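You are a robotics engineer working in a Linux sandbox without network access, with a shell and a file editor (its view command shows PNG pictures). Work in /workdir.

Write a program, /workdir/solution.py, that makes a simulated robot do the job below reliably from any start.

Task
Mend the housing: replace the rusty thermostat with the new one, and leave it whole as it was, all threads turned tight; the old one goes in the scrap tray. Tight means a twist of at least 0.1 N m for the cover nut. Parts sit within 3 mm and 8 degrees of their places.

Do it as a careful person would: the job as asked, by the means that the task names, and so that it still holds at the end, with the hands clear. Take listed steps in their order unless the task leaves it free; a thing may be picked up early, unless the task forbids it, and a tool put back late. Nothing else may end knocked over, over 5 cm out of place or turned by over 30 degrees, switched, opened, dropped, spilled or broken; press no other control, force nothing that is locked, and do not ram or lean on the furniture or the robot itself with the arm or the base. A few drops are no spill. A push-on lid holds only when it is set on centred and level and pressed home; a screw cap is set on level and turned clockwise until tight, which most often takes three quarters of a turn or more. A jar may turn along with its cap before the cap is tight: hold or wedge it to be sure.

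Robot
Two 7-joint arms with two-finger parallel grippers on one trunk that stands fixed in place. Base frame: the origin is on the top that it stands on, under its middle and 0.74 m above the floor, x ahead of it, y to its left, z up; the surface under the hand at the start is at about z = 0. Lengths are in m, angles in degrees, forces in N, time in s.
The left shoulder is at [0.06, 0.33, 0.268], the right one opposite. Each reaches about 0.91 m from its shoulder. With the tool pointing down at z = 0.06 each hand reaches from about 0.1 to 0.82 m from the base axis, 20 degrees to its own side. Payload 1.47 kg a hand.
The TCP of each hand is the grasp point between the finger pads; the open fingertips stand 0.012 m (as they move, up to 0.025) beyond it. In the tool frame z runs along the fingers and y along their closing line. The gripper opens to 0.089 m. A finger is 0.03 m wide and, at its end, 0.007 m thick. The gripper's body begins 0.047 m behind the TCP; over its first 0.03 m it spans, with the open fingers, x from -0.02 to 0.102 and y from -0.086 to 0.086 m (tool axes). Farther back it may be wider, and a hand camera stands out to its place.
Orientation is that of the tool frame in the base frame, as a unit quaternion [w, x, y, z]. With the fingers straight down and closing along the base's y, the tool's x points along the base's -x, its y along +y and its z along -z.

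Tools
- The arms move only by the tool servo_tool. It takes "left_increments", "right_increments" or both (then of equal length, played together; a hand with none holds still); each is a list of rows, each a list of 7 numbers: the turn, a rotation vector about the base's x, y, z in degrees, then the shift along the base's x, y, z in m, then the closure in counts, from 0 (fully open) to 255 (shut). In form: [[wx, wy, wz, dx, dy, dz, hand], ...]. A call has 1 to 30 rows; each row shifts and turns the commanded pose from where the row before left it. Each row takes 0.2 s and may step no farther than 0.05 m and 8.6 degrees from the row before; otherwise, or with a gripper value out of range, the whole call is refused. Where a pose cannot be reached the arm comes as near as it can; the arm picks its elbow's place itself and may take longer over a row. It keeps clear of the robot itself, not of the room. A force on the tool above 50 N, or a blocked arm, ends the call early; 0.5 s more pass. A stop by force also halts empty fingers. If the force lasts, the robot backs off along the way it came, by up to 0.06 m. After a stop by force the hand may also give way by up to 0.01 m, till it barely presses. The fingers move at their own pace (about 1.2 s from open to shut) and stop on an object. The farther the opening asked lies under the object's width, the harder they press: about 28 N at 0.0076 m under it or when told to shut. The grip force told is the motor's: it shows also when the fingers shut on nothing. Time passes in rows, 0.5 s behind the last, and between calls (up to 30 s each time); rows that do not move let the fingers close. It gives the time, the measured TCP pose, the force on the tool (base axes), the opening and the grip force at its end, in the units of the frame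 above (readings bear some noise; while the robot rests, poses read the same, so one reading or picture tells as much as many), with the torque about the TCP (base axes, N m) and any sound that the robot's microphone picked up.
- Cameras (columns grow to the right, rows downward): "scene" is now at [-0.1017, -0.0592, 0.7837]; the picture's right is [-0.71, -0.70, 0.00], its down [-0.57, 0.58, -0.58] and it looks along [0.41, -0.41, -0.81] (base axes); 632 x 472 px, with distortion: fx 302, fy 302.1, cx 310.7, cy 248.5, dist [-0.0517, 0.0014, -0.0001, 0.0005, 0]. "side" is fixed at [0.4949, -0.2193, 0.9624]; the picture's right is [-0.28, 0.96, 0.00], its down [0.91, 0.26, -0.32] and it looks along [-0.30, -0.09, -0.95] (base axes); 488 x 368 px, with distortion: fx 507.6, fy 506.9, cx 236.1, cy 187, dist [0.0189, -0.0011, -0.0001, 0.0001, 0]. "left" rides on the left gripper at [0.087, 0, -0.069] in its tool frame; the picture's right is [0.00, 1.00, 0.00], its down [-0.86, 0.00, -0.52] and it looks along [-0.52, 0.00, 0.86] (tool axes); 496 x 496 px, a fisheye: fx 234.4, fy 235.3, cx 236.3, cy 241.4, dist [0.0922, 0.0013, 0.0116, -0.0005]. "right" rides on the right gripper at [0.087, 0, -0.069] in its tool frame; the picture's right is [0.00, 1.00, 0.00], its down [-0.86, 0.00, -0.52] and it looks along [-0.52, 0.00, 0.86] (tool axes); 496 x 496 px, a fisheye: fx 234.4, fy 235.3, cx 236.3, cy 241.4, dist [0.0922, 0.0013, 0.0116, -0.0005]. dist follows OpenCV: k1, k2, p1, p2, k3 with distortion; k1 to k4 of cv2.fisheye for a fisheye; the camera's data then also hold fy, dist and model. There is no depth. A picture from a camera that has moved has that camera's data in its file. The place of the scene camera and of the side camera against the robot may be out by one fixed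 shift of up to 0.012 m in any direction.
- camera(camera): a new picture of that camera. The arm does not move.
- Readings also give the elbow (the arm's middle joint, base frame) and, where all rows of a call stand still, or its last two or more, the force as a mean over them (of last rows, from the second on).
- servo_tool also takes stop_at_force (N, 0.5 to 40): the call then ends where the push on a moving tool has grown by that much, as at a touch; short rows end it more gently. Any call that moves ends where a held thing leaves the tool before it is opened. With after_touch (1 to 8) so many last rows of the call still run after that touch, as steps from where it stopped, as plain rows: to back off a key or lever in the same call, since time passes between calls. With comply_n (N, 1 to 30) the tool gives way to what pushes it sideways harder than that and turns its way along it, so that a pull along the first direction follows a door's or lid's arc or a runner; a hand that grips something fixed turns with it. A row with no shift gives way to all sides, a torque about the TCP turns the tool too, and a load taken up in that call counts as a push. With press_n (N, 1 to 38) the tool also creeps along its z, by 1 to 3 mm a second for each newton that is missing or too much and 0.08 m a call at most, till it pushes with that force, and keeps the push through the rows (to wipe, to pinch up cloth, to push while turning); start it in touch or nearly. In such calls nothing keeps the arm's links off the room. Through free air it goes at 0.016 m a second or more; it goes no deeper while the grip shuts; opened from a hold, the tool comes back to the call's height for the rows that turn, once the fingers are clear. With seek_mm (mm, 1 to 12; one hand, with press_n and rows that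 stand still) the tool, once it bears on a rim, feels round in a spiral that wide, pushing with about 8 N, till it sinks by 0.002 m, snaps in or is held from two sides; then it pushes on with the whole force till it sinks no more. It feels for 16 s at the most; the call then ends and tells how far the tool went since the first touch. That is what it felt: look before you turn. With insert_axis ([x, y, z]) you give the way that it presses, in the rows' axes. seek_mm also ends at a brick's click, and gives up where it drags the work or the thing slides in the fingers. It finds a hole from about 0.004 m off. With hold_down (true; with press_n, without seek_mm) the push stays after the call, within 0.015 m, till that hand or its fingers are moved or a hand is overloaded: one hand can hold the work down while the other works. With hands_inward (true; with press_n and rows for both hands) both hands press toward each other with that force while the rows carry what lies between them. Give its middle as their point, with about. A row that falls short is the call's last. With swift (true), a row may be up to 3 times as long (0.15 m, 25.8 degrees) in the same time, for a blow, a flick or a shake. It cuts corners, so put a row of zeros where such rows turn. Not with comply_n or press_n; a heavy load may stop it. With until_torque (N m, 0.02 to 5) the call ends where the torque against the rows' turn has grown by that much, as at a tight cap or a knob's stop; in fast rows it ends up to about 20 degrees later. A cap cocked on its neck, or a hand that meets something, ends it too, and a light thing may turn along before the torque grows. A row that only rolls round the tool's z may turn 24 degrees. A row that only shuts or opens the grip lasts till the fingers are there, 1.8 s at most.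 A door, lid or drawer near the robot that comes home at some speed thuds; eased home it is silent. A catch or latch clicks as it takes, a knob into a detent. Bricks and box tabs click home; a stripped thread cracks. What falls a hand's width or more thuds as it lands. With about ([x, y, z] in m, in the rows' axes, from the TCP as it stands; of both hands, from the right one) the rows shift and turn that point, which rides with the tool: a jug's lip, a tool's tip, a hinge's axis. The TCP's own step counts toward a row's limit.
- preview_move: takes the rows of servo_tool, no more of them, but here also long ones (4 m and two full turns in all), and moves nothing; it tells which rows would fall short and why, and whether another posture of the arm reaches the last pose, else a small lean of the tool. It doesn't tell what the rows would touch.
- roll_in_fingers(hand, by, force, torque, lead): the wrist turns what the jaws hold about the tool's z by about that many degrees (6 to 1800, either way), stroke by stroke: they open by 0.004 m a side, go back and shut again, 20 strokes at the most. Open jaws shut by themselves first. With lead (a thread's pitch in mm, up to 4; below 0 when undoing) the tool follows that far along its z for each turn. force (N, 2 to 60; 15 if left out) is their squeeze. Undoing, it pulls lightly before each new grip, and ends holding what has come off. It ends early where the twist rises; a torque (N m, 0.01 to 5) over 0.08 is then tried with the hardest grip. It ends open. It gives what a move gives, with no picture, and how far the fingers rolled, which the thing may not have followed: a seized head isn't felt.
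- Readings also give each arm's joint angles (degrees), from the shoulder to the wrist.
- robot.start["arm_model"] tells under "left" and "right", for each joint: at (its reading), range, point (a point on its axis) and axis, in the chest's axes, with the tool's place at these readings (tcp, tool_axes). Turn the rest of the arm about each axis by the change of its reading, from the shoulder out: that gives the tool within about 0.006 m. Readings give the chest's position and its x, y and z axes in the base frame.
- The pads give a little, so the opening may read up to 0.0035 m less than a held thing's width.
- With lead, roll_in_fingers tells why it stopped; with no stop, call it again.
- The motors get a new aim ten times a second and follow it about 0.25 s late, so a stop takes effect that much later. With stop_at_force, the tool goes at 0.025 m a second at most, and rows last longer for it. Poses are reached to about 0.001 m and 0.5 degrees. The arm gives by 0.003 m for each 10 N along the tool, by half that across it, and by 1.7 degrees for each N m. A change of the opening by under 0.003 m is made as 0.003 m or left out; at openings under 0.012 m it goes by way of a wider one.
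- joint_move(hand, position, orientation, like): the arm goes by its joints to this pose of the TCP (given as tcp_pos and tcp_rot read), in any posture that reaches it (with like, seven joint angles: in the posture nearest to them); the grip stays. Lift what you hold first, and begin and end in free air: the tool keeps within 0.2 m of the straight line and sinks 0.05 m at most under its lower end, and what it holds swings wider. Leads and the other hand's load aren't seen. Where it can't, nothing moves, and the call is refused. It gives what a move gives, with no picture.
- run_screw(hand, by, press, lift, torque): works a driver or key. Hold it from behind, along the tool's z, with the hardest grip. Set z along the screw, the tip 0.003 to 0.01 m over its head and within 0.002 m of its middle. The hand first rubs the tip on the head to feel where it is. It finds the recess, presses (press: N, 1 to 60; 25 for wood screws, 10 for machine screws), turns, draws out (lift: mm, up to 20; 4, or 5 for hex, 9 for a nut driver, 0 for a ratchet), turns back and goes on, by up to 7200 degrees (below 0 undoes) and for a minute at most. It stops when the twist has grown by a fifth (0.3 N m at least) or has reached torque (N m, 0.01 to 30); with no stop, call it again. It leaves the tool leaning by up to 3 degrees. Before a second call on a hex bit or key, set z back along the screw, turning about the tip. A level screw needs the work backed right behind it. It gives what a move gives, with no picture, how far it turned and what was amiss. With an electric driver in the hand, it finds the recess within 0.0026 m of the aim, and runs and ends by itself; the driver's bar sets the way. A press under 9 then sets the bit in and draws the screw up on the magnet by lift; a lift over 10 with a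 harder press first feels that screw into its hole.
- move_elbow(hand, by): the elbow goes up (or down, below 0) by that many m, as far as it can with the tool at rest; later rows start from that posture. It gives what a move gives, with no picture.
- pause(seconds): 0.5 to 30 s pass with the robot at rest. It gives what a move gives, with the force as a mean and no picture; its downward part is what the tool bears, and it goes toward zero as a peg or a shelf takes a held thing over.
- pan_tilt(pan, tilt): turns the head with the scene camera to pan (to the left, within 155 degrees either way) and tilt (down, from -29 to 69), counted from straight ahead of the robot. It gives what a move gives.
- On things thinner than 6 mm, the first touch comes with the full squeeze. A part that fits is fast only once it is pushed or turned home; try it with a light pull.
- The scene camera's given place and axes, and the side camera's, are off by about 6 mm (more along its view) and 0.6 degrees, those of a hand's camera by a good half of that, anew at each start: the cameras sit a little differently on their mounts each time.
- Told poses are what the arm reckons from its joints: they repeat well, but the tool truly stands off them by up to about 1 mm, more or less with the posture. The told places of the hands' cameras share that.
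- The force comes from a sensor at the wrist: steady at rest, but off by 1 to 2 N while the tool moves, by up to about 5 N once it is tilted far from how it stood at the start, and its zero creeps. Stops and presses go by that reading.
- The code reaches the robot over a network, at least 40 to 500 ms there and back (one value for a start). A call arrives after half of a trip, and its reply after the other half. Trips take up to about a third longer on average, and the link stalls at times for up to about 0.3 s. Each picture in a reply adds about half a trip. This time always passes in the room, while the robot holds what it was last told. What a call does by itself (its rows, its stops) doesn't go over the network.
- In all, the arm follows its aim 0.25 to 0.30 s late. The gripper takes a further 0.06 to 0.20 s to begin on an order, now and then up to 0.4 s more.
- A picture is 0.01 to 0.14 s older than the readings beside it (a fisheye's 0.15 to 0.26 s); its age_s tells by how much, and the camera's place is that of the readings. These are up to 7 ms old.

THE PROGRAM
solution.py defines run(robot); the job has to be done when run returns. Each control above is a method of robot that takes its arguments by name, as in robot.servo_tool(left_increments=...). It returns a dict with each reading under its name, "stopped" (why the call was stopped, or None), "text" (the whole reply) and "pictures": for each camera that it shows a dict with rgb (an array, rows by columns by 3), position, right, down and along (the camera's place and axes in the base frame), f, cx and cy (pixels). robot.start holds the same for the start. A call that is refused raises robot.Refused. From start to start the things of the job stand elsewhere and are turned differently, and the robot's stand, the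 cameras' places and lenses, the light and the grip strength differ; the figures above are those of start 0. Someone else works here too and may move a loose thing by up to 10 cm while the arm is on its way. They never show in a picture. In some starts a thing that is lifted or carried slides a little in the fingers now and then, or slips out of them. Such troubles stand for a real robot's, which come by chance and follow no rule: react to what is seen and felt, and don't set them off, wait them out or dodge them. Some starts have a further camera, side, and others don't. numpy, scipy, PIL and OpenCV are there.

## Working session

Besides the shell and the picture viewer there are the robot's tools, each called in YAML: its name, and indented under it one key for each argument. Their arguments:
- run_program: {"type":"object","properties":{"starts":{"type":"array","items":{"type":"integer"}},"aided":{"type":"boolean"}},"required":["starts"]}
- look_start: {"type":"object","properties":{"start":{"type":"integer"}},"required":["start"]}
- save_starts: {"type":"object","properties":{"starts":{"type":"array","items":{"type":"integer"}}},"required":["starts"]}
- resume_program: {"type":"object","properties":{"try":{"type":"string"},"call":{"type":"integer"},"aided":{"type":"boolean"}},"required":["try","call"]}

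Start 0 reads:
time: 0.0
left_tcp_pos: [0.3906, -0.0234, 0.366]
left_tcp_rot: [0.0, -0.001, 1.0, 0.0]
left_ft_force: [-0.1, 0.1, -0.1]
left_wrist_torque: [-0.02, -0.01, 0.0]
left_grip_width: 0.0888
left_finger_force: 0.1
left_joint angles: [39.2, 1.7, 7.8, 92.3, -0.2, 86.0, -132.9]
left_elbow: [0.102, 0.2858, 0.5587]
right_tcp_pos: [0.421, -0.4729, 0.3891]
right_tcp_rot: [0.0, -0.001, 1.0, 0.0]
right_ft_force: [-0.1, 0.2, 0.0]
right_wrist_torque: [-0.03, -0.02, 0.0]
right_grip_width: 0.0888
right_finger_force: 0.0
right_joint angles: [-72.7, -22.7, 39.4, 106.7, 14.2, 91.1, 144.7]
right_elbow: [0.0688, -0.248, 0.554]
chest position: [0.0, -0.0002, 0.2679]
chest axes: [[1.0, 0.0004, 0.0], [-0.0004, 1.0, 0.0], [0.0, 0.0, 1.0]]
head pan, tilt: [-45.4, 54.5]
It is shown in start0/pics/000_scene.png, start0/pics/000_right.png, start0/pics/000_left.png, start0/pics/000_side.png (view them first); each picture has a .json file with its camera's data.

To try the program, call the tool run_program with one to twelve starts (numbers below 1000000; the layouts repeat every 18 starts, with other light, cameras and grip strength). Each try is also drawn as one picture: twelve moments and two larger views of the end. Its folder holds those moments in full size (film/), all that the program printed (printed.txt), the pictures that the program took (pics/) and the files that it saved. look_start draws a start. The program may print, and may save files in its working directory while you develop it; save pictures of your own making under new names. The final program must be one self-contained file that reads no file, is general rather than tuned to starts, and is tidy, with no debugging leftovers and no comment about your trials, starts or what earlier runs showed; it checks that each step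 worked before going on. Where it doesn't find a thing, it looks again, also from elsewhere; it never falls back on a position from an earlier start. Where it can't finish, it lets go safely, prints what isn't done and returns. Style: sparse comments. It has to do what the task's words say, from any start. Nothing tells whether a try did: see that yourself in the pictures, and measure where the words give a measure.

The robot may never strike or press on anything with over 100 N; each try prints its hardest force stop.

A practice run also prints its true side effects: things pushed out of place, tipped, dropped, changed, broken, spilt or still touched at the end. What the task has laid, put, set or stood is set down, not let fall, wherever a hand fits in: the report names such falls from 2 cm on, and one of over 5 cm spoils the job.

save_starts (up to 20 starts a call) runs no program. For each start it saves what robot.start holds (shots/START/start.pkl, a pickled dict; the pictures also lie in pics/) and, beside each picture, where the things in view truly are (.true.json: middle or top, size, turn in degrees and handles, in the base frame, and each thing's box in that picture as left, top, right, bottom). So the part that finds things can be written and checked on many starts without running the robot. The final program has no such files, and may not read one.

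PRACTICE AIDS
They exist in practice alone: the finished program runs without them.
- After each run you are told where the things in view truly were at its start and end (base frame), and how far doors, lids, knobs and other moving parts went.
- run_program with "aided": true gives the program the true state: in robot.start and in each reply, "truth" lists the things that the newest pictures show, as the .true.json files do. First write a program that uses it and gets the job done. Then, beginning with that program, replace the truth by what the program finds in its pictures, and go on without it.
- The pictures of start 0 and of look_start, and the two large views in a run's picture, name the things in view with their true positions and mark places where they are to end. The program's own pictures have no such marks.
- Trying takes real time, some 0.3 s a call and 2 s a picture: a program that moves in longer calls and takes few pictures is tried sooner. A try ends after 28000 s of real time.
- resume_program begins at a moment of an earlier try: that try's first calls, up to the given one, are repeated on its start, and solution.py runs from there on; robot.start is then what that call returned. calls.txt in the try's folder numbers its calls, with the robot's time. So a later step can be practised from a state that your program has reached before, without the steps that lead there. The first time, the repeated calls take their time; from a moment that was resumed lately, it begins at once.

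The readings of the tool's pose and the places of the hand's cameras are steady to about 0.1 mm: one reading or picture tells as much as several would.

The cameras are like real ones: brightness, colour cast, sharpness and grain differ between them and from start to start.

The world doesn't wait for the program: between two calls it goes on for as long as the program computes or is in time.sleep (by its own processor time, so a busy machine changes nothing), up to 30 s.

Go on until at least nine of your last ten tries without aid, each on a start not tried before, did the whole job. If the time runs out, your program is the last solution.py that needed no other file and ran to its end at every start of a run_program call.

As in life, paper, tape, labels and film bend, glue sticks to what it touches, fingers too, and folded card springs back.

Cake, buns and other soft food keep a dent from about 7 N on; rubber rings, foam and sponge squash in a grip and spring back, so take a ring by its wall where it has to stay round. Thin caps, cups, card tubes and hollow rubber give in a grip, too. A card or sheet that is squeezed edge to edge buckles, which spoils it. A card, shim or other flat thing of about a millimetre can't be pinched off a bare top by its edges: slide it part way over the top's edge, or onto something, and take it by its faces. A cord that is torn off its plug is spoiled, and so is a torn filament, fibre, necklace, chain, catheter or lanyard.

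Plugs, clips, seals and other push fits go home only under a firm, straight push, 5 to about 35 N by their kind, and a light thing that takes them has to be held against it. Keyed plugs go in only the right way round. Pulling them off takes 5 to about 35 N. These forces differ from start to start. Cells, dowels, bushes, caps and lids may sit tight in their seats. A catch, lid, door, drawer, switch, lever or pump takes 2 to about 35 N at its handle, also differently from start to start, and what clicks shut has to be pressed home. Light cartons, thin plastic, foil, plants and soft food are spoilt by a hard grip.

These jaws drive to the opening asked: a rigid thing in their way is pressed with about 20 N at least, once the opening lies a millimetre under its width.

```bash
cd /workdir; ls -laR . | head -50; for f in start0/pics/*.json; do echo $f; cat $f; echo; done; nproc; free -g; python3 -V
```

```text
.:
total 16
drwxr-xr-x  4 agent agent 4096 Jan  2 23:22 .
drwxr-xr-x 22 root  root  4096 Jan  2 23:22 ..
drwxr-xr-x  2 agent agent 4096 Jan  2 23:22 pics
drwxr-xr-x  3 agent agent 4096 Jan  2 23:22 start0

./pics:
total 8
drwxr-xr-x 2 agent agent 4096 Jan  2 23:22 .
drwxr-xr-x 4 agent agent 4096 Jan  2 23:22 ..

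./start0:
total 12
drwxr-xr-x 3 agent agent 4096 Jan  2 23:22 .
drwxr-xr-x 4 agent agent 4096 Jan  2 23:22 ..
drwxr-xr-x 2 agent agent 4096 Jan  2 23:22 pics

./start0/pics:
total 1488
drwxr-xr-x 2 agent agent   4096 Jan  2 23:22 .
drwxr-xr-x 3 agent agent   4096 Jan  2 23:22 ..
-rw-r--r-- 1 agent agent    272 Jan  1  1970 000_left.json
-rw-r--r-- 1 agent agent 335923 Jan  1  1970 000_left.png
-rw-r--r-- 1 agent agent    271 Jan  1  1970 000_right.json
-rw-r--r-- 1 agent agent 351806 Jan  1  1970 000_right.png
-rw-r--r-- 1 agent agent    279 Jan  1  1970 000_scene.json
-rw-r--r-- 1 agent agent 509924 Jan  1  1970 000_scene.png
-rw-r--r-- 1 agent agent    274 Jan  1  1970 000_side.json
-rw-r--r-- 1 agent agent 291832 Jan  1  1970 000_side.png
start0/pics/000_left.json
{"position": [0.3052, -0.0222, 0.4353], "right": [-0.001, 1.0, -0.0006], "down": [0.8561, 0.0011, 0.5167], "along": [0.5167, 0.0001, -0.8561], "f": 234.4, "cx": 236.3, "cy": 241.4, "fy": 235.3, "dist": [0.0922, 0.0013, 0.0116, -0.0005], "model": "fisheye", "age_s": 0.193}
start0/pics/000_right.json
{"position": [0.334, -0.473, 0.4594], "right": [-0.0017, 1.0, -0.0006], "down": [0.8556, 0.0018, 0.5177], "along": [0.5177, 0.0003, -0.8556], "f": 234.4, "cx": 236.3, "cy": 241.4, "fy": 235.3, "dist": [0.0922, 0.0013, 0.0116, -0.0005], "model": "fisheye", "age_s": 0.193}
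start0/pics/000_scene.json
{"position": [-0.1017, -0.0592, 0.7837], "right": [-0.712, -0.7021, 0.0], "down": [-0.5717, 0.5797, -0.5806], "along": [0.4077, -0.4134, -0.8142], "f": 302.0, "cx": 310.7, "cy": 248.5, "fy": 302.1, "dist": [-0.0517, 0.0014, -0.0001, 0.0005, 0], "model": "radial", "age_s": 0.117}
start0/pics/000_side.json
{"position": [0.4949, -0.2193, 0.9624], "right": [-0.276, 0.9611, 0.0], "down": [0.9122, 0.262, -0.3152], "along": [-0.3029, -0.087, -0.949], "f": 507.6, "cx": 236.1, "cy": 187.0, "fy": 506.9, "dist": [0.0189, -0.0011, -0.0001, 0.0001, 0], "model": "radial", "age_s": 0.116}
2
               total        used        free      shared  buff/cache   available
Mem:               3           0           3           0           0           3
Swap:              0           0           0
Python 3.13.15
```

View /workdir/start0/pics/000_scene.png

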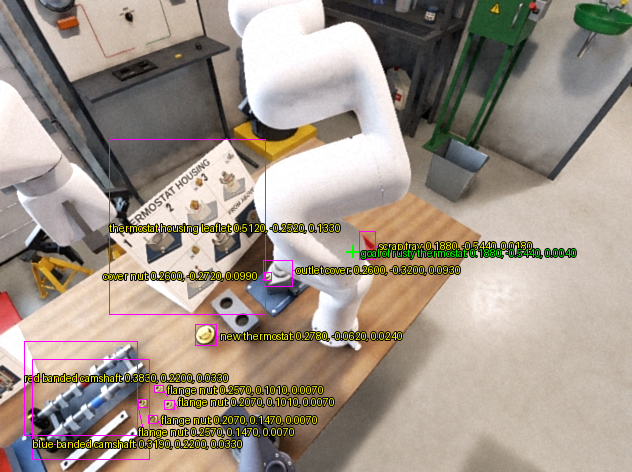

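View /workdir/start0/pics/000_right.png

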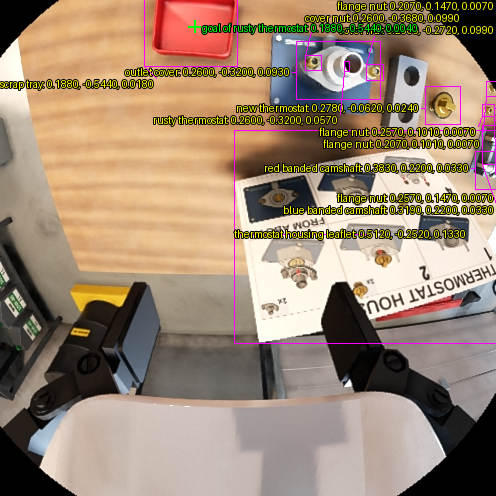

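View /workdir/start0/pics/000_left.png

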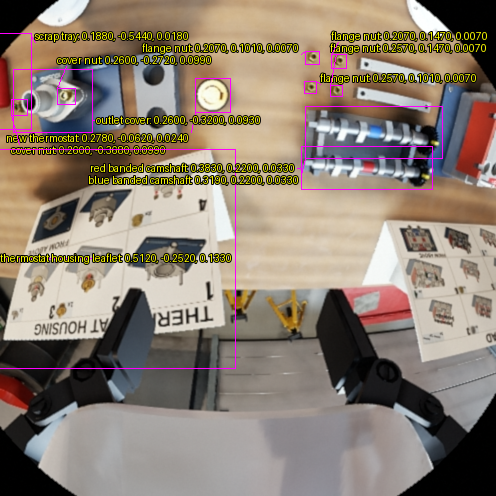

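View /workdir/start0/pics/000_side.png

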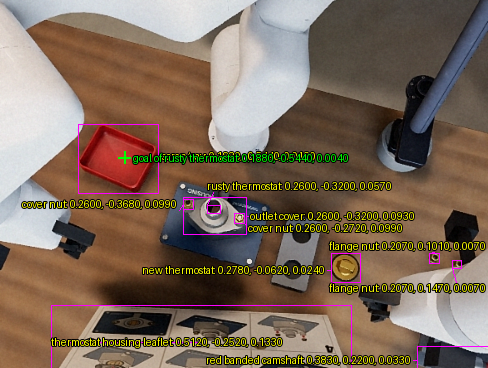

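save_starts:
  starts: [0,1,2,3,4,5,6,7,8,9,10,11,12,13,14,15,16,17]

```text
shots/0: start.pkl, pics/000_scene.true.json, pics/000_right.true.json, pics/000_left.true.json, pics/000_side.true.json
shots/1: start.pkl, pics/000_scene.true.json, pics/000_right.true.json, pics/000_left.true.json, pics/000_side.true.json
shots/2: start.pkl, pics/000_scene.true.json, pics/000_right.true.json, pics/000_left.true.json, pics/000_side.true.json
shots/3: start.pkl, pics/000_scene.true.json, pics/000_right.true.json, pics/000_left.true.json, pics/000_side.true.json
shots/4: start.pkl, pics/000_scene.true.json, pics/000_right.true.json, pics/000_left.true.json, pics/000_side.true.json
shots/5: start.pkl, pics/000_scene.true.json, pics/000_right.true.json, pics/000_left.true.json, pics/000_side.true.json
shots/6: start.pkl, pics/000_scene.true.json, pics/000_right.true.json, pics/000_left.true.json, pics/000_side.true.json
shots/7: start.pkl, pics/000_scene.true.json, pics/000_right.true.json, pics/000_left.true.json, pics/000_side.true.json
shots/8: start.pkl, pics/000_scene.true.json, pics/000_right.true.json, pics/000_left.true.json, pics/000_side.true.json
shots/9: start.pkl, pics/000_scene.true.json, pics/000_right.true.json, pics/000_left.true.json, pics/000_side.true.json
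shots/10: start.pkl, pics/000_scene.true.json, pics/000_right.true.json, pics/000_left.true.json, pics/000_side.true.json
shots/11: start.pkl, pics/000_scene.true.json, pics/000_right.true.json, pics/000_left.true.json, pics/000_side.true.json
shots/12: start.pkl, pics/000_scene.true.json, pics/000_right.true.json, pics/000_left.true.json, pics/000_side.true.json
shots/13: start.pkl, pics/000_scene.true.json, pics/000_right.true.json, pics/000_left.true.json, pics/000_side.true.json
shots/14: start.pkl, pics/000_scene.true.json, pics/000_right.true.json, pics/000_left.true.json, pics/000_side.true.json
shots/15: start.pkl, pics/000_scene.true.json, pics/000_right.true.json, pics/000_left.true.json, pics/000_side.true.json
shots/16: start.pkl, pics/000_scene.true.json, pics/000_right.true.json, pics/000_left.true.json, pics/000_side.true.json
shots/17: start.pkl, pics/000_scene.true.json, pics/000_right.true.json, pics/000_left.true.json, pics/000_side.true.json
```

```bash
cd /workdir; ls -R shots/0 shots/1; cat shots/0/pics/000_right.true.json; echo; python3 -c "
import pickle
d=pickle.load(open('shots/0/start.pkl','rb'))
for k,v in d.items():
    if k=='pictures':
        for c,p in v.items():
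            print(c,{a:(b if a!='rgb' else b.shape) for a,b in p.items()})
    else: print(k,':',v)
"; pip list 2>/dev/null
```

```text
shots/0:
pics
start.pkl

shots/0/pics:
000_left.json
000_left.png
000_left.true.json
000_right.json
000_right.png
000_right.true.json
000_scene.json
000_scene.png
000_scene.true.json
000_side.json
000_side.png
000_side.true.json

shots/1:
pics
start.pkl

shots/1/pics:
000_left.json
000_left.png
000_left.true.json
000_right.json
000_right.png
000_right.true.json
000_scene.json
000_scene.png
000_scene.true.json
000_side.json
000_side.png
000_side.true.json
{"time_s": 0.0, "things": [{"name": "new thermostat", "centre": [0.278, -0.062, 0.024], "size": [0.053, 0.053, 0.048], "yaw": 173.0, "tilt": 0, "foot_top_z": [0.0, 0.048], "box": [425, 86, 460, 124]}, {"name": "outlet cover", "centre": [0.26, -0.32, 0.093], "size": [0.12, 0.069, 0.062], "yaw": -90.0, "tilt": 0, "foot_top_z": [0.062, 0.124], "box": [296, 41, 380, 99]}, {"name": "cover nut", "centre": [0.26, -0.272, 0.099], "size": [0.017, 0.017, 0.013], "yaw": -90.0, "tilt": 0, "foot_top_z": [0.092, 0.105], "box": [366, 64, 383, 80]}, {"name": "cover nut", "centre": [0.26, -0.368, 0.099], "size": [0.017, 0.017, 0.013], "yaw": -90.0, "tilt": 0, "foot_top_z": [0.092, 0.105], "box": [305, 55, 321, 70]}, {"name": "rusty thermostat", "centre": [0.26, -0.32, 0.057], "size": [0.053, 0.053, 0.048], "yaw": -90.0, "tilt": 0, "foot_top_z": [0.033, 0.081], "box": [344, 61, 349, 71]}, {"name": "stat scrap", "top": [0.188, -0.544, 0.004], "size": [0.122, 0.092], "yaw": -98.0}, {"name": "thermostat housing leaflet", "centre": [0.512, -0.252, 0.133], "size": [0.42, 0.193, 0.265], "yaw": -76.0, "tilt": 0, "foot_top_z": [0.0, 0.265], "box": [234, 130, 502, 343]}, {"name": "flange nut", "centre": [0.257, 0.101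, 0.007], "size": [0.017, 0.017, 0.013], "yaw": -90.0, "tilt": 0, "foot_top_z": [0.0, 0.013], "box": [482, 104, 494, 116]}, {"name": "red banded camshaft", "centre": [0.383, 0.22, 0.033], "size": [0.254, 0.057, 0.057], "yaw": -90.0, "tilt": 0, "foot_top_z": [0.005, 0.062], "box": [475, 151, 538, 189]}, {"name": "flange nut", "centre": [0.257, 0.147, 0.007], "size": [0.017, 0.017, 0.013], "yaw": -90.0, "tilt": 0, "foot_top_z": [0.0, 0.013], "box": [494, 108, 506, 120]}, {"name": "flange nut", "centre": [0.207, 0.101, 0.007], "size": [0.017, 0.017, 0.013], "yaw": -90.0, "tilt": 0, "foot_top_z": [0.0, 0.013], "box": [486, 81, 500, 96]}, {"name": "blue banded camshaft", "centre": [0.319, 0.22, 0.033], "size": [0.254, 0.057, 0.057], "yaw": -90.0, "tilt": 0, "foot_top_z": [0.005, 0.062], "box": [482, 125, 535, 164]}, {"name": "flange nut", "centre": [0.207, 0.147, 0.007], "size": [0.017, 0.017, 0.013], "yaw": -90.0, "tilt": 0, "foot_top_z": [0.0, 0.013], "box": [499, 86, 512, 101]}, {"name": "scrap tray", "centre": [0.188, -0.544, 0.018], "size": [0.13, 0.1, 0.035], "yaw": -98.0, "tilt": 0, "foot_top_z": [0.0, 0.035], "box": [144, -13, 237, 66]}]}
stopped : None
text : time: 0.0
left_tcp_pos: [0.3906, -0.0234, 0.366]
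left_tcp_rot: [0.0, -0.001, 1.0, 0.0]
left_ft_force: [-0.1, 0.1, -0.1]
left_wrist_torque: [-0.02, -0.01, 0.0]
left_grip_width: 0.0888
left_finger_force: 0.1
left_joint angles: [39.2, 1.7, 7.8, 92.3, -0.2, 86.0, -132.9]
left_elbow: [0.102, 0.2858, 0.5587]
right_tcp_pos: [0.421, -0.4729, 0.3891]
right_tcp_rot: [0.0, -0.001, 1.0, 0.0]
right_ft_force: [-0.1, 0.2, 0.0]
right_wrist_torque: [-0.03, -0.02, 0.0]
right_grip_width: 0.0888
right_finger_force: 0.0
right_joint angles: [-72.7, -22.7, 39.4, 106.7, 14.2, 91.1, 144.7]
right_elbow: [0.0688, -0.248, 0.554]
chest position: [0.0, -0.0002, 0.2679]
chest axes: [[1.0, 0.0004, 0.0], [-0.0004, 1.0, 0.0], [0.0, 0.0, 1.0]]
head pan, tilt: [-45.4, 54.5]
time : 0.0
left_tcp_pos : [0.3906, -0.0234, 0.366]
left_tcp_rot : [0.0, -0.001, 1.0, 0.0]
left_ft_force : [-0.1, 0.1, -0.1]
left_wrist_torque : [-0.02, -0.01, 0.0]
left_grip_width : 0.0888
left_finger_force : 0.1
left_joint angles : [39.2, 1.7, 7.8, 92.3, -0.2, 86.0, -132.9]
left_elbow : [0.102, 0.2858, 0.5587]
right_tcp_pos : [0.421, -0.4729, 0.3891]
right_tcp_rot : [0.0, -0.001, 1.0, 0.0]
right_ft_force : [-0.1, 0.2, 0.0]
right_wrist_torque : [-0.03, -0.02, 0.0]
right_grip_width : 0.0888
right_finger_force : 0.0
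right_joint angles : [-72.7, -22.7, 39.4, 106.7, 14.2, 91.1, 144.7]
right_elbow : [0.0688, -0.248, 0.554]
chest position : [0.0, -0.0002, 0.2679]
chest axes : [[1.0, 0.0004, 0.0], [-0.0004, 1.0, 0.0], [0.0, 0.0, 1.0]]
head pan, tilt : [-45.4, 54.5]
scene {'position': array([-0.1017, -0.0592,  0.7837]), 'right': array([-0.712 , -0.7021,  0.    ]), 'down': array([-0.5717,  0.5797, -0.5806]), 'along': array([ 0.4077, -0.4134, -0.8142]), 'f': 302.0, 'cx': 310.7, 'cy': 248.5, 'fy': 302.1, 'dist': array([-0.0517,  0.0014, -0.0001,  0.0005,  0.    ]), 'model': 'radial', 'age_s': 0.117, 'rgb': (472, 632, 3)}
right {'position': array([ 0.334 , -0.473 ,  0.4594]), 'right': array([-1.7e-03,  1.0e+00, -6.0e-04]), 'down': array([0.8556, 0.0018, 0.5177]), 'along': array([ 5.177e-01,  3.000e-04, -8.556e-01]), 'f': 234.4, 'cx': 236.3, 'cy': 241.4, 'fy': 235.3, 'dist': array([ 0.0922,  0.0013,  0.0116, -0.0005]), 'model': 'fisheye', 'age_s': 0.193, 'rgb': (496, 496, 3)}
left {'position': array([ 0.3052, -0.0222,  0.4353]), 'right': array([-1.e-03,  1.e+00, -6.e-04]), 'down': array([0.8561, 0.0011, 0.5167]), 'along': array([ 5.167e-01,  1.000e-04, -8.561e-01]), 'f': 234.4, 'cx': 236.3, 'cy': 241.4, 'fy': 235.3, 'dist': array([ 0.0922,  0.0013,  0.0116, -0.0005]), 'model': 'fisheye', 'age_s': 0.193, 'rgb': (496, 496, 3)}
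side {'position': array([ 0.4949, -0.2193,  0.9624]), 'right': array([-0.276 ,  0.9611,  0.    ]), 'down': array([ 0.9122,  0.262 , -0.3152]), 'along': array([-0.3029, -0.087 , -0.949 ]), 'f': 507.6, 'cx': 236.1, 'cy': 187.0, 'fy': 506.9, 'dist': array([ 0.0189, -0.0011, -0.0001,  0.0001,  0.    ]), 'model': 'radial', 'age_s': 0.116, 'rgb': (368, 488, 3)}
arm_model : {'left': {'at': [39.24, 1.7, 7.81, 92.32, -0.2, 86.03, -132.88], 'range': [[-175.0, 175.0], [-116.0, 118.0], [-175.0, 175.0], [-3.0, 181.0], [-175.0, 175.0], [-95.0, 178.0], [-175.0, 175.0]], 'point': [[0.06, 0.33, 0.0], [0.06, 0.33, 0.0], [0.0667, 0.3245, 0.2929], [0.1025, 0.2861, 0.2914], [0.3391, 0.0322, 0.3448], [0.3391, 0.0322, 0.3448], [0.3908, -0.0235, 0.2477]], 'axis': [[0.0, 0.0, -1.0], [0.6326, 0.7745, 0.0], [-0.023, 0.0188, -0.9996], [0.732, 0.6813, -0.004], [-0.6795, 0.7304, 0.0698], [0.7322, 0.6811, -0.0005], [0.0008, -0.0001, 1.0]], 'slides': [False, False, False, False, False, False, False], 'tcp': [0.3907, -0.0234, 0.0979], 'tool_axes': [[-1.0, -0.0009, 0.0008], [-0.0009, 1.0, 0.0001], [-0.0008, 0.0001, -1.0]]}, 'right': {'at': [-72.72, -22.69, 39.44, 106.73, 14.19, 91.1, 144.68], 'range': [[-175.0, 175.0], [-116.0, 118.0], [-175.0, 175.0], [-3.0, 181.0], [-175.0, 175.0], [-95.0, 178.0], [-175.0, 175.0]], 'point': [[0.06, -0.33, 0.0], [0.06, -0.33, 0.0], [0.0264, -0.2221, 0.2704], [0.0694, -0.2479, 0.286], [0.3588, -0.4291, 0.3679], [0.3588, -0.4291, 0.3679], [0.4209, -0.473, 0.2709]], 'axis': [[0.0, 0.0, 1.0], [0.9549, 0.297, 0.0], [-0.1146, 0.3684, 0.9226], [0.5633, 0.789, -0.2451], [0.8166, -0.5769, 0.0197], [0.577, 0.8167, -0.0001], [0.0003, -0.0003, -1.0]], 'slides': [False, False, False, False, False, False, False], 'tcp': [0.421, -0.473, 0.1211], 'tool_axes': [[-1.0, -0.0015, -0.0003],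 [-0.0015, 1.0, -0.0003], [0.0003, -0.0003, -1.0]]}}
```

```bash
cd /workdir; cat > truths.py <<'E'
import json,glob,pickle,sys
def truth(s):
    out=[]
    for f in sorted(glob.glob(f'shots/{s}/pics/*.true.json')):
        for t in json.load(open(f))['things']:
            t=dict(t); t.pop('box',None)
            if t not in out: out.append(t)
    return out
if __name__=='__main__':
  for s in range(18):
    d=pickle.load(open(f'shots/{s}/start.pkl','rb'))
    print('==',s,d['left_tcp_pos'],d['left_tcp_rot'],d['right_tcp_pos'],d['right_tcp_rot'],d['chest position'],d['chest axes'][0],d['head pan, tilt'],list(d['pictures']))
    for t in sorted(truth(s),key=lambda t:t['name']):
        print('   ',t['name'],t.get('centre',t.get('top')),t['size'],t['yaw'])
E
python3 truths.py; python3 -c "import cv2,scipy,numpy;print(cv2.__version__,scipy.__version__,numpy.__version__)"; python3 -c "import torch"; python3 -c "import matplotlib"; python3 -c "import sklearn"; which gcc g++
```

```text
== 0 [0.3906, -0.0234, 0.366] [0.0, -0.001, 1.0, 0.0] [0.421, -0.4729, 0.3891] [0.0, -0.001, 1.0, 0.0] [0.0, -0.0002, 0.2679] [1.0, 0.0004, 0.0] [-45.4, 54.5] ['scene', 'right', 'left', 'side']
    blue banded camshaft [0.319, 0.22, 0.033] [0.254, 0.057, 0.057] -90.0
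    cover nut [0.26, -0.272, 0.099] [0.017, 0.017, 0.013] -90.0
    cover nut [0.26, -0.368, 0.099] [0.017, 0.017, 0.013] -90.0
    flange nut [0.257, 0.101, 0.007] [0.017, 0.017, 0.013] -90.0
    flange nut [0.257, 0.147, 0.007] [0.017, 0.017, 0.013] -90.0
    flange nut [0.207, 0.101, 0.007] [0.017, 0.017, 0.013] -90.0
    flange nut [0.207, 0.147, 0.007] [0.017, 0.017, 0.013] -90.0
    new thermostat [0.278, -0.062, 0.024] [0.053, 0.053, 0.048] 173.0
    outlet cover [0.26, -0.32, 0.093] [0.12, 0.069, 0.062] -90.0
    red banded camshaft [0.383, 0.22, 0.033] [0.254, 0.057, 0.057] -90.0
    rusty thermostat [0.26, -0.32, 0.057] [0.053, 0.053, 0.048] -90.0
    scrap tray [0.188, -0.544, 0.018] [0.13, 0.1, 0.035] -98.0
    stat scrap [0.188, -0.544, 0.004] [0.122, 0.092] -98.0
    thermostat housing leaflet [0.512, -0.252, 0.133] [0.42, 0.193, 0.265] -76.0
== 1 [0.3727, 0.1205, 0.3604] [0.0, -0.001, 1.0, 0.0] [0.3873, -0.2535, 0.2945] [-0.001, 0.0, 1.0, -0.001] [0.0001, 0.0, 0.268] [1.0, 0.0004, 0.0] [-20.3, 62.7] ['scene', 'right', 'left', 'side']
    cover nut [0.26, 0.028, 0.099] [0.017, 0.017, 0.013] -90.0
    cover nut [0.26, -0.068, 0.099] [0.017, 0.017, 0.013] -90.0
    new thermostat [0.329, 0.091, 0.025] [0.053, 0.053, 0.048] 167.0
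    outlet cover [0.26, -0.02, 0.093] [0.12, 0.069, 0.062] -90.0
    rusty thermostat [0.26, -0.02, 0.057] [0.053, 0.053, 0.048] -90.0
    scrap tray [0.209, -0.229, 0.018] [0.13, 0.1, 0.035] -92.0
    stat scrap [0.209, -0.229, 0.004] [0.122, 0.092] -92.0
    thermostat housing leaflet [0.497, 0.053, 0.133] [0.42, 0.193, 0.265] -84.0
== 2 [0.376, 0.1099, 0.3] [0.0, 0.0, 1.0, 0.0] [0.3523, -0.172, 0.3432] [0.0, 0.001, 1.0, 0.0] [-0.0, -0.0002, 0.268] [1.0, 0.0, 0.0] [-9.2, 65.8] ['scene', 'right', 'left', 'side']
    cover nut [0.26, 0.028, 0.099] [0.017, 0.017, 0.013] -90.0
    cover nut [0.26, -0.068, 0.099] [0.017, 0.017, 0.013] -90.0
    flange nut [0.257, 0.401, 0.007] [0.017, 0.017, 0.013] -90.0
    flange nut [0.207, 0.401, 0.007] [0.017, 0.017, 0.013] -90.0
    new thermostat [0.304, 0.069, 0.032] [0.053, 0.053, 0.048] 136.0
    outlet cover [0.26, -0.02, 0.093] [0.12, 0.069, 0.062] -90.0
    rusty thermostat [0.26, -0.02, 0.057] [0.053, 0.053, 0.048] -90.0
    scrap tray [0.193, -0.219, 0.018] [0.13, 0.1, 0.035] -63.0
    stat scrap [0.193, -0.219, 0.004] [0.122, 0.092] -63.0
    thermostat housing leaflet [0.52, -0.107, 0.133] [0.42, 0.193, 0.265] -70.0
== 3 [0.3844, 0.0732, 0.3076] [-0.001, -0.001, 1.0, 0.001] [0.3689, -0.2806, 0.3092] [0.003, 0.0, 1.0, -0.001] [-0.0002, -0.0, 0.2678] [1.0, 0.0004, 0.0] [-34.0, 68.6] ['scene', 'right', 'left', 'side']
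    cover nut [0.26, 0.028, 0.099] [0.017, 0.017, 0.013] -90.0
    cover nut [0.26, -0.068, 0.099] [0.017, 0.017, 0.013] -90.0
    new thermostat [0.16, -0.114, 0.024] [0.053, 0.053, 0.048] -55.0
    outlet cover [0.26, -0.02, 0.093] [0.12, 0.069, 0.062] -90.0
    rusty thermostat [0.26, -0.02, 0.057] [0.053, 0.053, 0.048] -90.0
    scrap tray [0.316, -0.254, 0.018] [0.13, 0.1, 0.035] -83.0
    stat scrap [0.316, -0.254, 0.004] [0.122, 0.092] -83.0
    thermostat housing leaflet [0.55, 0.035, 0.133] [0.42, 0.193, 0.265] -79.0
== 4 [0.3804, 0.0931, 0.3148] [0.0, 0.0, 1.0, 0.0] [0.3409, -0.193, 0.3845] [0.0, 0.0, 1.0, 0.0] [-0.0, 0.0002, 0.2681] [1.0, 0.0004, 0.0] [-3.0, 66.6] ['scene', 'right', 'left', 'side']
    cover nut [0.26, 0.028, 0.099] [0.017, 0.017, 0.013] -90.0
    cover nut [0.26, -0.068, 0.099] [0.017, 0.017, 0.013] -90.0
    new thermostat [0.356, -0.112, 0.024] [0.053, 0.053, 0.048] 65.0
    outlet cover [0.26, -0.02, 0.093] [0.12, 0.069, 0.062] -90.0
    rusty thermostat [0.26, -0.02, 0.057] [0.053, 0.053, 0.048] -90.0
    scrap tray [0.131, -0.089, 0.018] [0.13, 0.1, 0.035] -97.0
    stat scrap [0.131, -0.089, 0.004] [0.122, 0.092] -97.0
    thermostat housing leaflet [0.563, 0.074, 0.133] [0.42, 0.193, 0.265] -86.0
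== 5 [0.3785, 0.0992, 0.37] [0.0, 0.0, 1.0, 0.0] [0.3619, -0.15, 0.3292] [0.0, 0.0, 1.0, 0.0] [-0.0001, -0.0001, 0.268] [1.0, 0.0004, 0.0] [0.1, 63.2] ['scene', 'right', 'left', 'side']
    cover nut [0.26, 0.028, 0.099] [0.017, 0.017, 0.013] -90.0
    cover nut [0.26, -0.068, 0.099] [0.017, 0.017, 0.013] -90.0
    new thermostat [0.368, 0.217, 0.024] [0.053, 0.053, 0.048] -55.0
    outlet cover [0.26, -0.02, 0.093] [0.12, 0.069, 0.062] -90.0
    rusty thermostat [0.26, -0.02, 0.057] [0.053, 0.053, 0.048] -90.0
    scrap tray [0.221, -0.253, 0.018] [0.13, 0.1, 0.035] -88.0
    stat scrap [0.221, -0.253, 0.004] [0.122, 0.092] -88.0
    thermostat housing leaflet [0.552, -0.132, 0.133] [0.42, 0.193, 0.265] -87.0
== 6 [0.3567, 0.1622, 0.3416] [0.0, 0.0, 1.0, 0.0] [0.3469, -0.1835, 0.3754] [0.001, 0.0, 1.0, 0.0] [-0.0001, -0.0, 0.268] [1.0, 0.0, 0.0] [12.1, 67.5] ['scene', 'right', 'left', 'side']
    cover nut [0.26, 0.028, 0.099] [0.017, 0.017, 0.013] -90.0
    cover nut [0.26, -0.068, 0.099] [0.017, 0.017, 0.013] -90.0
    flange nut [0.257, 0.401, 0.007] [0.017, 0.017, 0.013] -90.0
    flange nut [0.207, 0.401, 0.007] [0.017, 0.017, 0.013] -90.0
    new thermostat [0.187, 0.172, 0.025] [0.053, 0.053, 0.048] 99.0
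    outlet cover [0.26, -0.02, 0.093] [0.12, 0.069, 0.062] -90.0
    scrap tray [0.128, -0.111, 0.018] [0.13, 0.1, 0.035] -64.0
    stat scrap [0.128, -0.111, 0.004] [0.122, 0.092] -64.0
    thermostat housing leaflet [0.495, -0.036, 0.133] [0.42, 0.193, 0.265] -95.0
== 7 [0.3821, 0.0874, 0.3342] [0.0, -0.001, 1.0, 0.0] [0.3848, -0.2586, 0.2996] [0.001, 0.001, 1.0, 0.0] [0.0002, -0.0, 0.2679] [1.0, 0.0004, 0.0] [-5.0, 65.0] ['scene', 'right', 'left', 'side']
    cover nut [0.26, 0.028, 0.099] [0.017, 0.017, 0.013] -90.0
    cover nut [0.26, -0.068, 0.099] [0.017, 0.017, 0.013] -90.0
    new thermostat [0.341, 0.035, 0.024] [0.053, 0.053, 0.048] -23.0
    outlet cover [0.26, -0.02, 0.093] [0.12, 0.069, 0.062] -90.0
    rusty thermostat [0.26, -0.02, 0.057] [0.053, 0.053, 0.048] -90.0
    scrap tray [0.124, -0.16, 0.018] [0.13, 0.1, 0.035] -85.0
    stat scrap [0.124, -0.16, 0.004] [0.122, 0.092] -85.0
    thermostat housing leaflet [0.509, 0.075, 0.133] [0.42, 0.193, 0.265] -95.0
== 8 [0.3611, 0.1515, 0.3855] [0.0, -0.001, 1.0, 0.0] [0.3493, -0.1769, 0.3592] [0.0, 0.0, 1.0, 0.001] [-0.0002, 0.0002, 0.2678] [1.0, 0.0, 0.0] [4.3, 64.6] ['scene', 'right', 'left', 'side']
    cover nut [0.26, 0.028, 0.099] [0.017, 0.017, 0.013] -90.0
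    cover nut [0.26, -0.068, 0.099] [0.017, 0.017, 0.013] -90.0
    new thermostat [0.174, 0.139, 0.024] [0.053, 0.053, 0.048] -71.0
    outlet cover [0.26, -0.02, 0.093] [0.12, 0.069, 0.062] -90.0
    scrap tray [0.151, -0.185, 0.018] [0.13, 0.1, 0.035] -116.0
    stat scrap [0.151, -0.185, 0.004] [0.122, 0.092] -116.0
    thermostat housing leaflet [0.546, -0.128, 0.133] [0.42, 0.193, 0.265] -91.0
== 9 [0.3906, 0.0301, 0.3118] [0.001, 0.0, 1.0, -0.001] [0.3268, -0.3275, 0.3814] [0.0, -0.001, 1.0, 0.001] [0.0001, -0.0001, 0.2682] [1.0, 0.0004, 0.0] [1.6, 71.6] ['scene', 'right', 'left', 'side']
    cover nut [0.21, -0.022, 0.099] [0.017, 0.017, 0.013] -90.0
    cover nut [0.21, -0.118, 0.099] [0.017, 0.017, 0.013] -90.0
    new thermostat [0.14, 0.054, 0.025] [0.053, 0.053, 0.048] 125.0
    outlet cover [0.21, -0.07, 0.093] [0.12, 0.069, 0.062] -90.0
    rusty thermostat [0.21, -0.07, 0.057] [0.053, 0.053, 0.048] -90.0
    stat scrap [0.071, -0.155, 0.004] [0.122, 0.092] -92.0
    thermostat housing leaflet [0.44, 0.036, 0.133] [0.42, 0.193, 0.265] -83.0
== 10 [0.3714, 0.1251, 0.3165] [-0.001, -0.001, 1.0, 0.0] [0.4137, -0.2086, 0.3099] [0.0, 0.0, 1.0, 0.001] [0.0001, -0.0002, 0.268] [1.0, 0.0004, 0.0] [4.1, 62.1] ['scene', 'right', 'left', 'side']
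    cover nut [0.26, 0.028, 0.099] [0.017, 0.017, 0.013] -90.0
    cover nut [0.26, -0.068, 0.099] [0.017, 0.017, 0.013] -90.0
    flange nut [0.257, 0.401, 0.007] [0.017, 0.017, 0.013] -90.0
    flange nut [0.207, 0.401, 0.007] [0.017, 0.017, 0.013] -90.0
    new thermostat [0.085, 0.103, 0.024] [0.053, 0.053, 0.048] 95.0
    outlet cover [0.26, -0.02, 0.093] [0.12, 0.069, 0.062] -90.0
    scrap tray [0.154, -0.164, 0.018] [0.13, 0.1, 0.035] -60.0
    stat scrap [0.154, -0.164, 0.004] [0.122, 0.092] -60.0
    thermostat housing leaflet [0.448, -0.044, 0.133] [0.42, 0.193, 0.265] -101.0
== 11 [0.385, 0.072, 0.2926] [0.0, -0.001, 1.0, 0.0] [0.4511, -0.3174, 0.2851] [0.0, -0.001, 1.0, 0.0] [0.0002, 0.0, 0.268] [1.0, 0.0004, 0.0] [-25.0, 60.5] ['scene', 'right', 'left', 'side']
    cover nut [0.26, 0.028, 0.099] [0.017, 0.017, 0.013] -90.0
    cover nut [0.26, -0.068, 0.099] [0.017, 0.017, 0.013] -90.0
    new thermostat [0.106, -0.067, 0.024] [0.053, 0.053, 0.048] -155.0
    outlet cover [0.26, -0.02, 0.093] [0.12, 0.069, 0.062] -90.0
    rusty thermostat [0.26, -0.02, 0.057] [0.053, 0.053, 0.048] -90.0
    scrap tray [0.227, -0.217, 0.018] [0.13, 0.1, 0.035] -91.0
    stat scrap [0.227, -0.217, 0.004] [0.122, 0.092] -91.0
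    thermostat housing leaflet [0.491, 0.009, 0.133] [0.42, 0.193, 0.265] -101.0
== 12 [0.382, 0.0841, 0.3193] [0.0, 0.0, 1.0, 0.0] [0.3974, -0.2374, 0.3412] [0.002, -0.001, 1.0, -0.001] [0.0, 0.0002, 0.268] [1.0, 0.0004, 0.0] [-15.7, 68.1] ['scene', 'right', 'left', 'side']
    cover nut [0.26, 0.028, 0.099] [0.017, 0.017, 0.013] -90.0
    cover nut [0.26, -0.068, 0.099] [0.017, 0.017, 0.013] -90.0
    new thermostat [0.181, 0.153, 0.025] [0.053, 0.053, 0.048] 17.0
    outlet cover [0.26, -0.02, 0.093] [0.12, 0.069, 0.062] -90.0
    rusty thermostat [0.26, -0.02, 0.057] [0.053, 0.053, 0.048] -90.0
    scrap tray [0.238, -0.226, 0.018] [0.13, 0.1, 0.035] -105.0
    stat scrap [0.238, -0.226, 0.004] [0.122, 0.092] -105.0
    thermostat housing leaflet [0.52, -0.08, 0.133] [0.42, 0.193, 0.265] -72.0
== 13 [0.462, 0.0193, 0.3589] [0.0, 0.0, 1.0, 0.0] [0.4252, -0.464, 0.365] [0.0, -0.002, 1.0, -0.001] [0.0, -0.0002, 0.2679] [1.0, 0.0004, 0.0] [-12.0, 62.0] ['scene', 'right', 'left', 'side']
    cover nut [0.26, -0.072, 0.099] [0.017, 0.017, 0.013] -90.0
    cover nut [0.26, -0.168, 0.099] [0.017, 0.017, 0.013] -90.0
    new thermostat [0.287, 0.098, 0.025] [0.053, 0.053, 0.048] -26.0
    outlet cover [0.26, -0.12, 0.093] [0.12, 0.069, 0.062] -90.0
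    scrap tray [0.271, -0.343, 0.018] [0.13, 0.1, 0.035] -95.0
    stat scrap [0.271, -0.343, 0.004] [0.122, 0.092] -95.0
    thermostat housing leaflet [0.558, -0.155, 0.133] [0.42, 0.193, 0.265] -84.0
== 14 [0.3879, -0.0537, 0.3161] [0.0, 0.0, 1.0, 0.0] [0.3438, -0.53, 0.2922] [0.0, 0.0, 1.0, 0.0] [-0.0002, -0.0001, 0.2681] [1.0, 0.0004, 0.0] [-35.8, 63.0] ['scene', 'right', 'left', 'side']
    cover nut [0.21, -0.122, 0.099] [0.017, 0.017, 0.013] -90.0
    cover nut [0.21, -0.218, 0.099] [0.017, 0.017, 0.013] -90.0
    new thermostat [0.076, -0.174, 0.024] [0.053, 0.053, 0.048] -43.0
    outlet cover [0.21, -0.17, 0.093] [0.12, 0.069, 0.062] -90.0
    rusty thermostat [0.21, -0.17, 0.057] [0.053, 0.053, 0.048] -90.0
    scrap tray [0.207, -0.366, 0.018] [0.13, 0.1, 0.035] -121.0
    stat scrap [0.207, -0.366, 0.004] [0.122, 0.092] -121.0
    thermostat housing leaflet [0.521, -0.216, 0.133] [0.42, 0.193, 0.265] -87.0
== 15 [0.4627, 0.0043, 0.3476] [0.0, -0.001, 1.0, 0.0] [0.3956, -0.5341, 0.3643] [-0.001, 0.0, 1.0, 0.001] [0.0, -0.0001, 0.268] [1.0, 0.0, 0.0] [-26.5, 61.4] ['scene', 'right', 'left', 'side']
    cover nut [0.21, -0.022, 0.099] [0.017, 0.017, 0.013] -90.0
    cover nut [0.21, -0.118, 0.099] [0.017, 0.017, 0.013] -90.0
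    new thermostat [0.093, -0.097, 0.024] [0.053, 0.053, 0.048] -141.0
    outlet cover [0.21, -0.07, 0.093] [0.12, 0.069, 0.062] -90.0
    stat scrap [0.236, -0.244, 0.004] [0.122, 0.092] -92.0
    thermostat housing leaflet [0.487, -0.063, 0.133] [0.42, 0.193, 0.265] -75.0
== 16 [0.3613, 0.1513, 0.3658] [0.0, 0.0, 1.0, 0.0] [0.3463, -0.1832, 0.3516] [0.0, 0.001, 1.0, 0.0] [-0.0002, -0.0, 0.268] [1.0, 0.0, 0.0] [4.7, 68.8] ['scene', 'right', 'left', 'side']
    cover nut [0.26, 0.028, 0.099] [0.017, 0.017, 0.013] -90.0
    cover nut [0.26, -0.068, 0.099] [0.017, 0.017, 0.013] -90.0
    new thermostat [0.273, 0.091, 0.025] [0.053, 0.053, 0.048] -96.0
    outlet cover [0.26, -0.02, 0.093] [0.12, 0.069, 0.062] -90.0
    scrap tray [0.134, -0.134, 0.018] [0.13, 0.1, 0.035] -98.0
    stat scrap [0.134, -0.134, 0.004] [0.122, 0.092] -98.0
    thermostat housing leaflet [0.47, 0.008, 0.133] [0.42, 0.193, 0.265] -107.0
== 17 [0.4422, 0.1361, 0.2813] [-0.001, -0.001, 1.0, 0.0] [0.4177, -0.1999, 0.2933] [-0.001, 0.0, 1.0, -0.001] [0.0, -0.0002, 0.2682] [1.0, 0.0004, 0.0] [-17.6, 65.4] ['scene', 'right', 'left', 'side']
    cover nut [0.26, 0.028, 0.099] [0.017, 0.017, 0.013] -90.0
    cover nut [0.26, -0.068, 0.099] [0.017, 0.017, 0.013] -90.0
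    flange nut [0.257, 0.401, 0.007] [0.017, 0.017, 0.013] -90.0
    flange nut [0.207, 0.401, 0.007] [0.017, 0.017, 0.013] -90.0
    new thermostat [0.346, 0.059, 0.024] [0.053, 0.053, 0.048] -95.0
    outlet cover [0.26, -0.02, 0.093] [0.12, 0.069, 0.062] -90.0
    scrap tray [0.149, -0.172, 0.018] [0.13, 0.1, 0.035] -60.0
    stat scrap [0.149, -0.172, 0.004] [0.122, 0.092] -60.0
    thermostat housing leaflet [0.529, -0.111, 0.133] [0.42, 0.193, 0.265] -82.0
4.12.0 1.16.1 2.3.5Traceback (most recent call last):
  File "<string>", line 1, in <module>
    import torch
ModuleNotFoundError: No module named 'torch'
Traceback (most recent call last):
  File "<string>", line 1, in <module>
    import matplotlib
ModuleNotFoundError: No module named 'matplotlib'
Traceback (most recent call last):
  File "<string>", line 1, in <module>
    import sklearn
ModuleNotFoundError: No module named 'sklearn'
which: no gcc in (/usr/local/sbin:/usr/local/bin:/usr/sbin:/usr/bin:/sbin:/bin)
which: no g++ in (/usr/local/sbin:/usr/local/bin:/usr/sbin:/usr/bin:/sbin:/bin)
```

```bash
cd /workdir; mkdir -p tmp; cat > mont.py <<'E'
import cv2,numpy as np,sys
def mont(files,out,cols=3,size=(500,380),labels=None):
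    ims=[]
    for i,f in enumerate(files):
        im=cv2.imread(f) if isinstance(f,str) else f
        s=min(size[0]/im.shape[1],size[1]/im.shape[0])
        im=cv2.resize(im,None,fx=s,fy=s,interpolation=cv2.INTER_CUBIC if s>1 else cv2.INTER_AREA)
        c=np.zeros((size[1],size[0],3),np.uint8); c[:im.shape[0],:im.shape[1]]=im[:size[1],:size[0]]
        lab=labels[i] if labels else (f[-28:] if isinstance(f,str) else str(i))
        cv2.putText(c,str(lab),(3,14),cv2.FONT_HERSHEY_SIMPLEX,0.45,(0,255,255),1)
        ims.append(c)
    while len(ims)%cols: ims.append(np.zeros_like(ims[0]))
    cv2.imwrite(out,np.vstack([np.hstack(ims[i:i+cols]) for i in range(0,len(ims),cols)]))
E
python3 -c "
from mont import *
mont([f'shots/{s}/pics/000_side.png' for s in range(9)],'tmp/a.png')
mont([f'shots/{s}/pics/000_side.png' for s in range(9,18)],'tmp/b.png')
mont([f'shots/{s}/pics/000_scene.png' for s in range(9)],'tmp/c.png')
mont([f'shots/{s}/pics/000_scene.png' for s in range(9,18)],'tmp/d.png')
"
```

```text
(no output)
```

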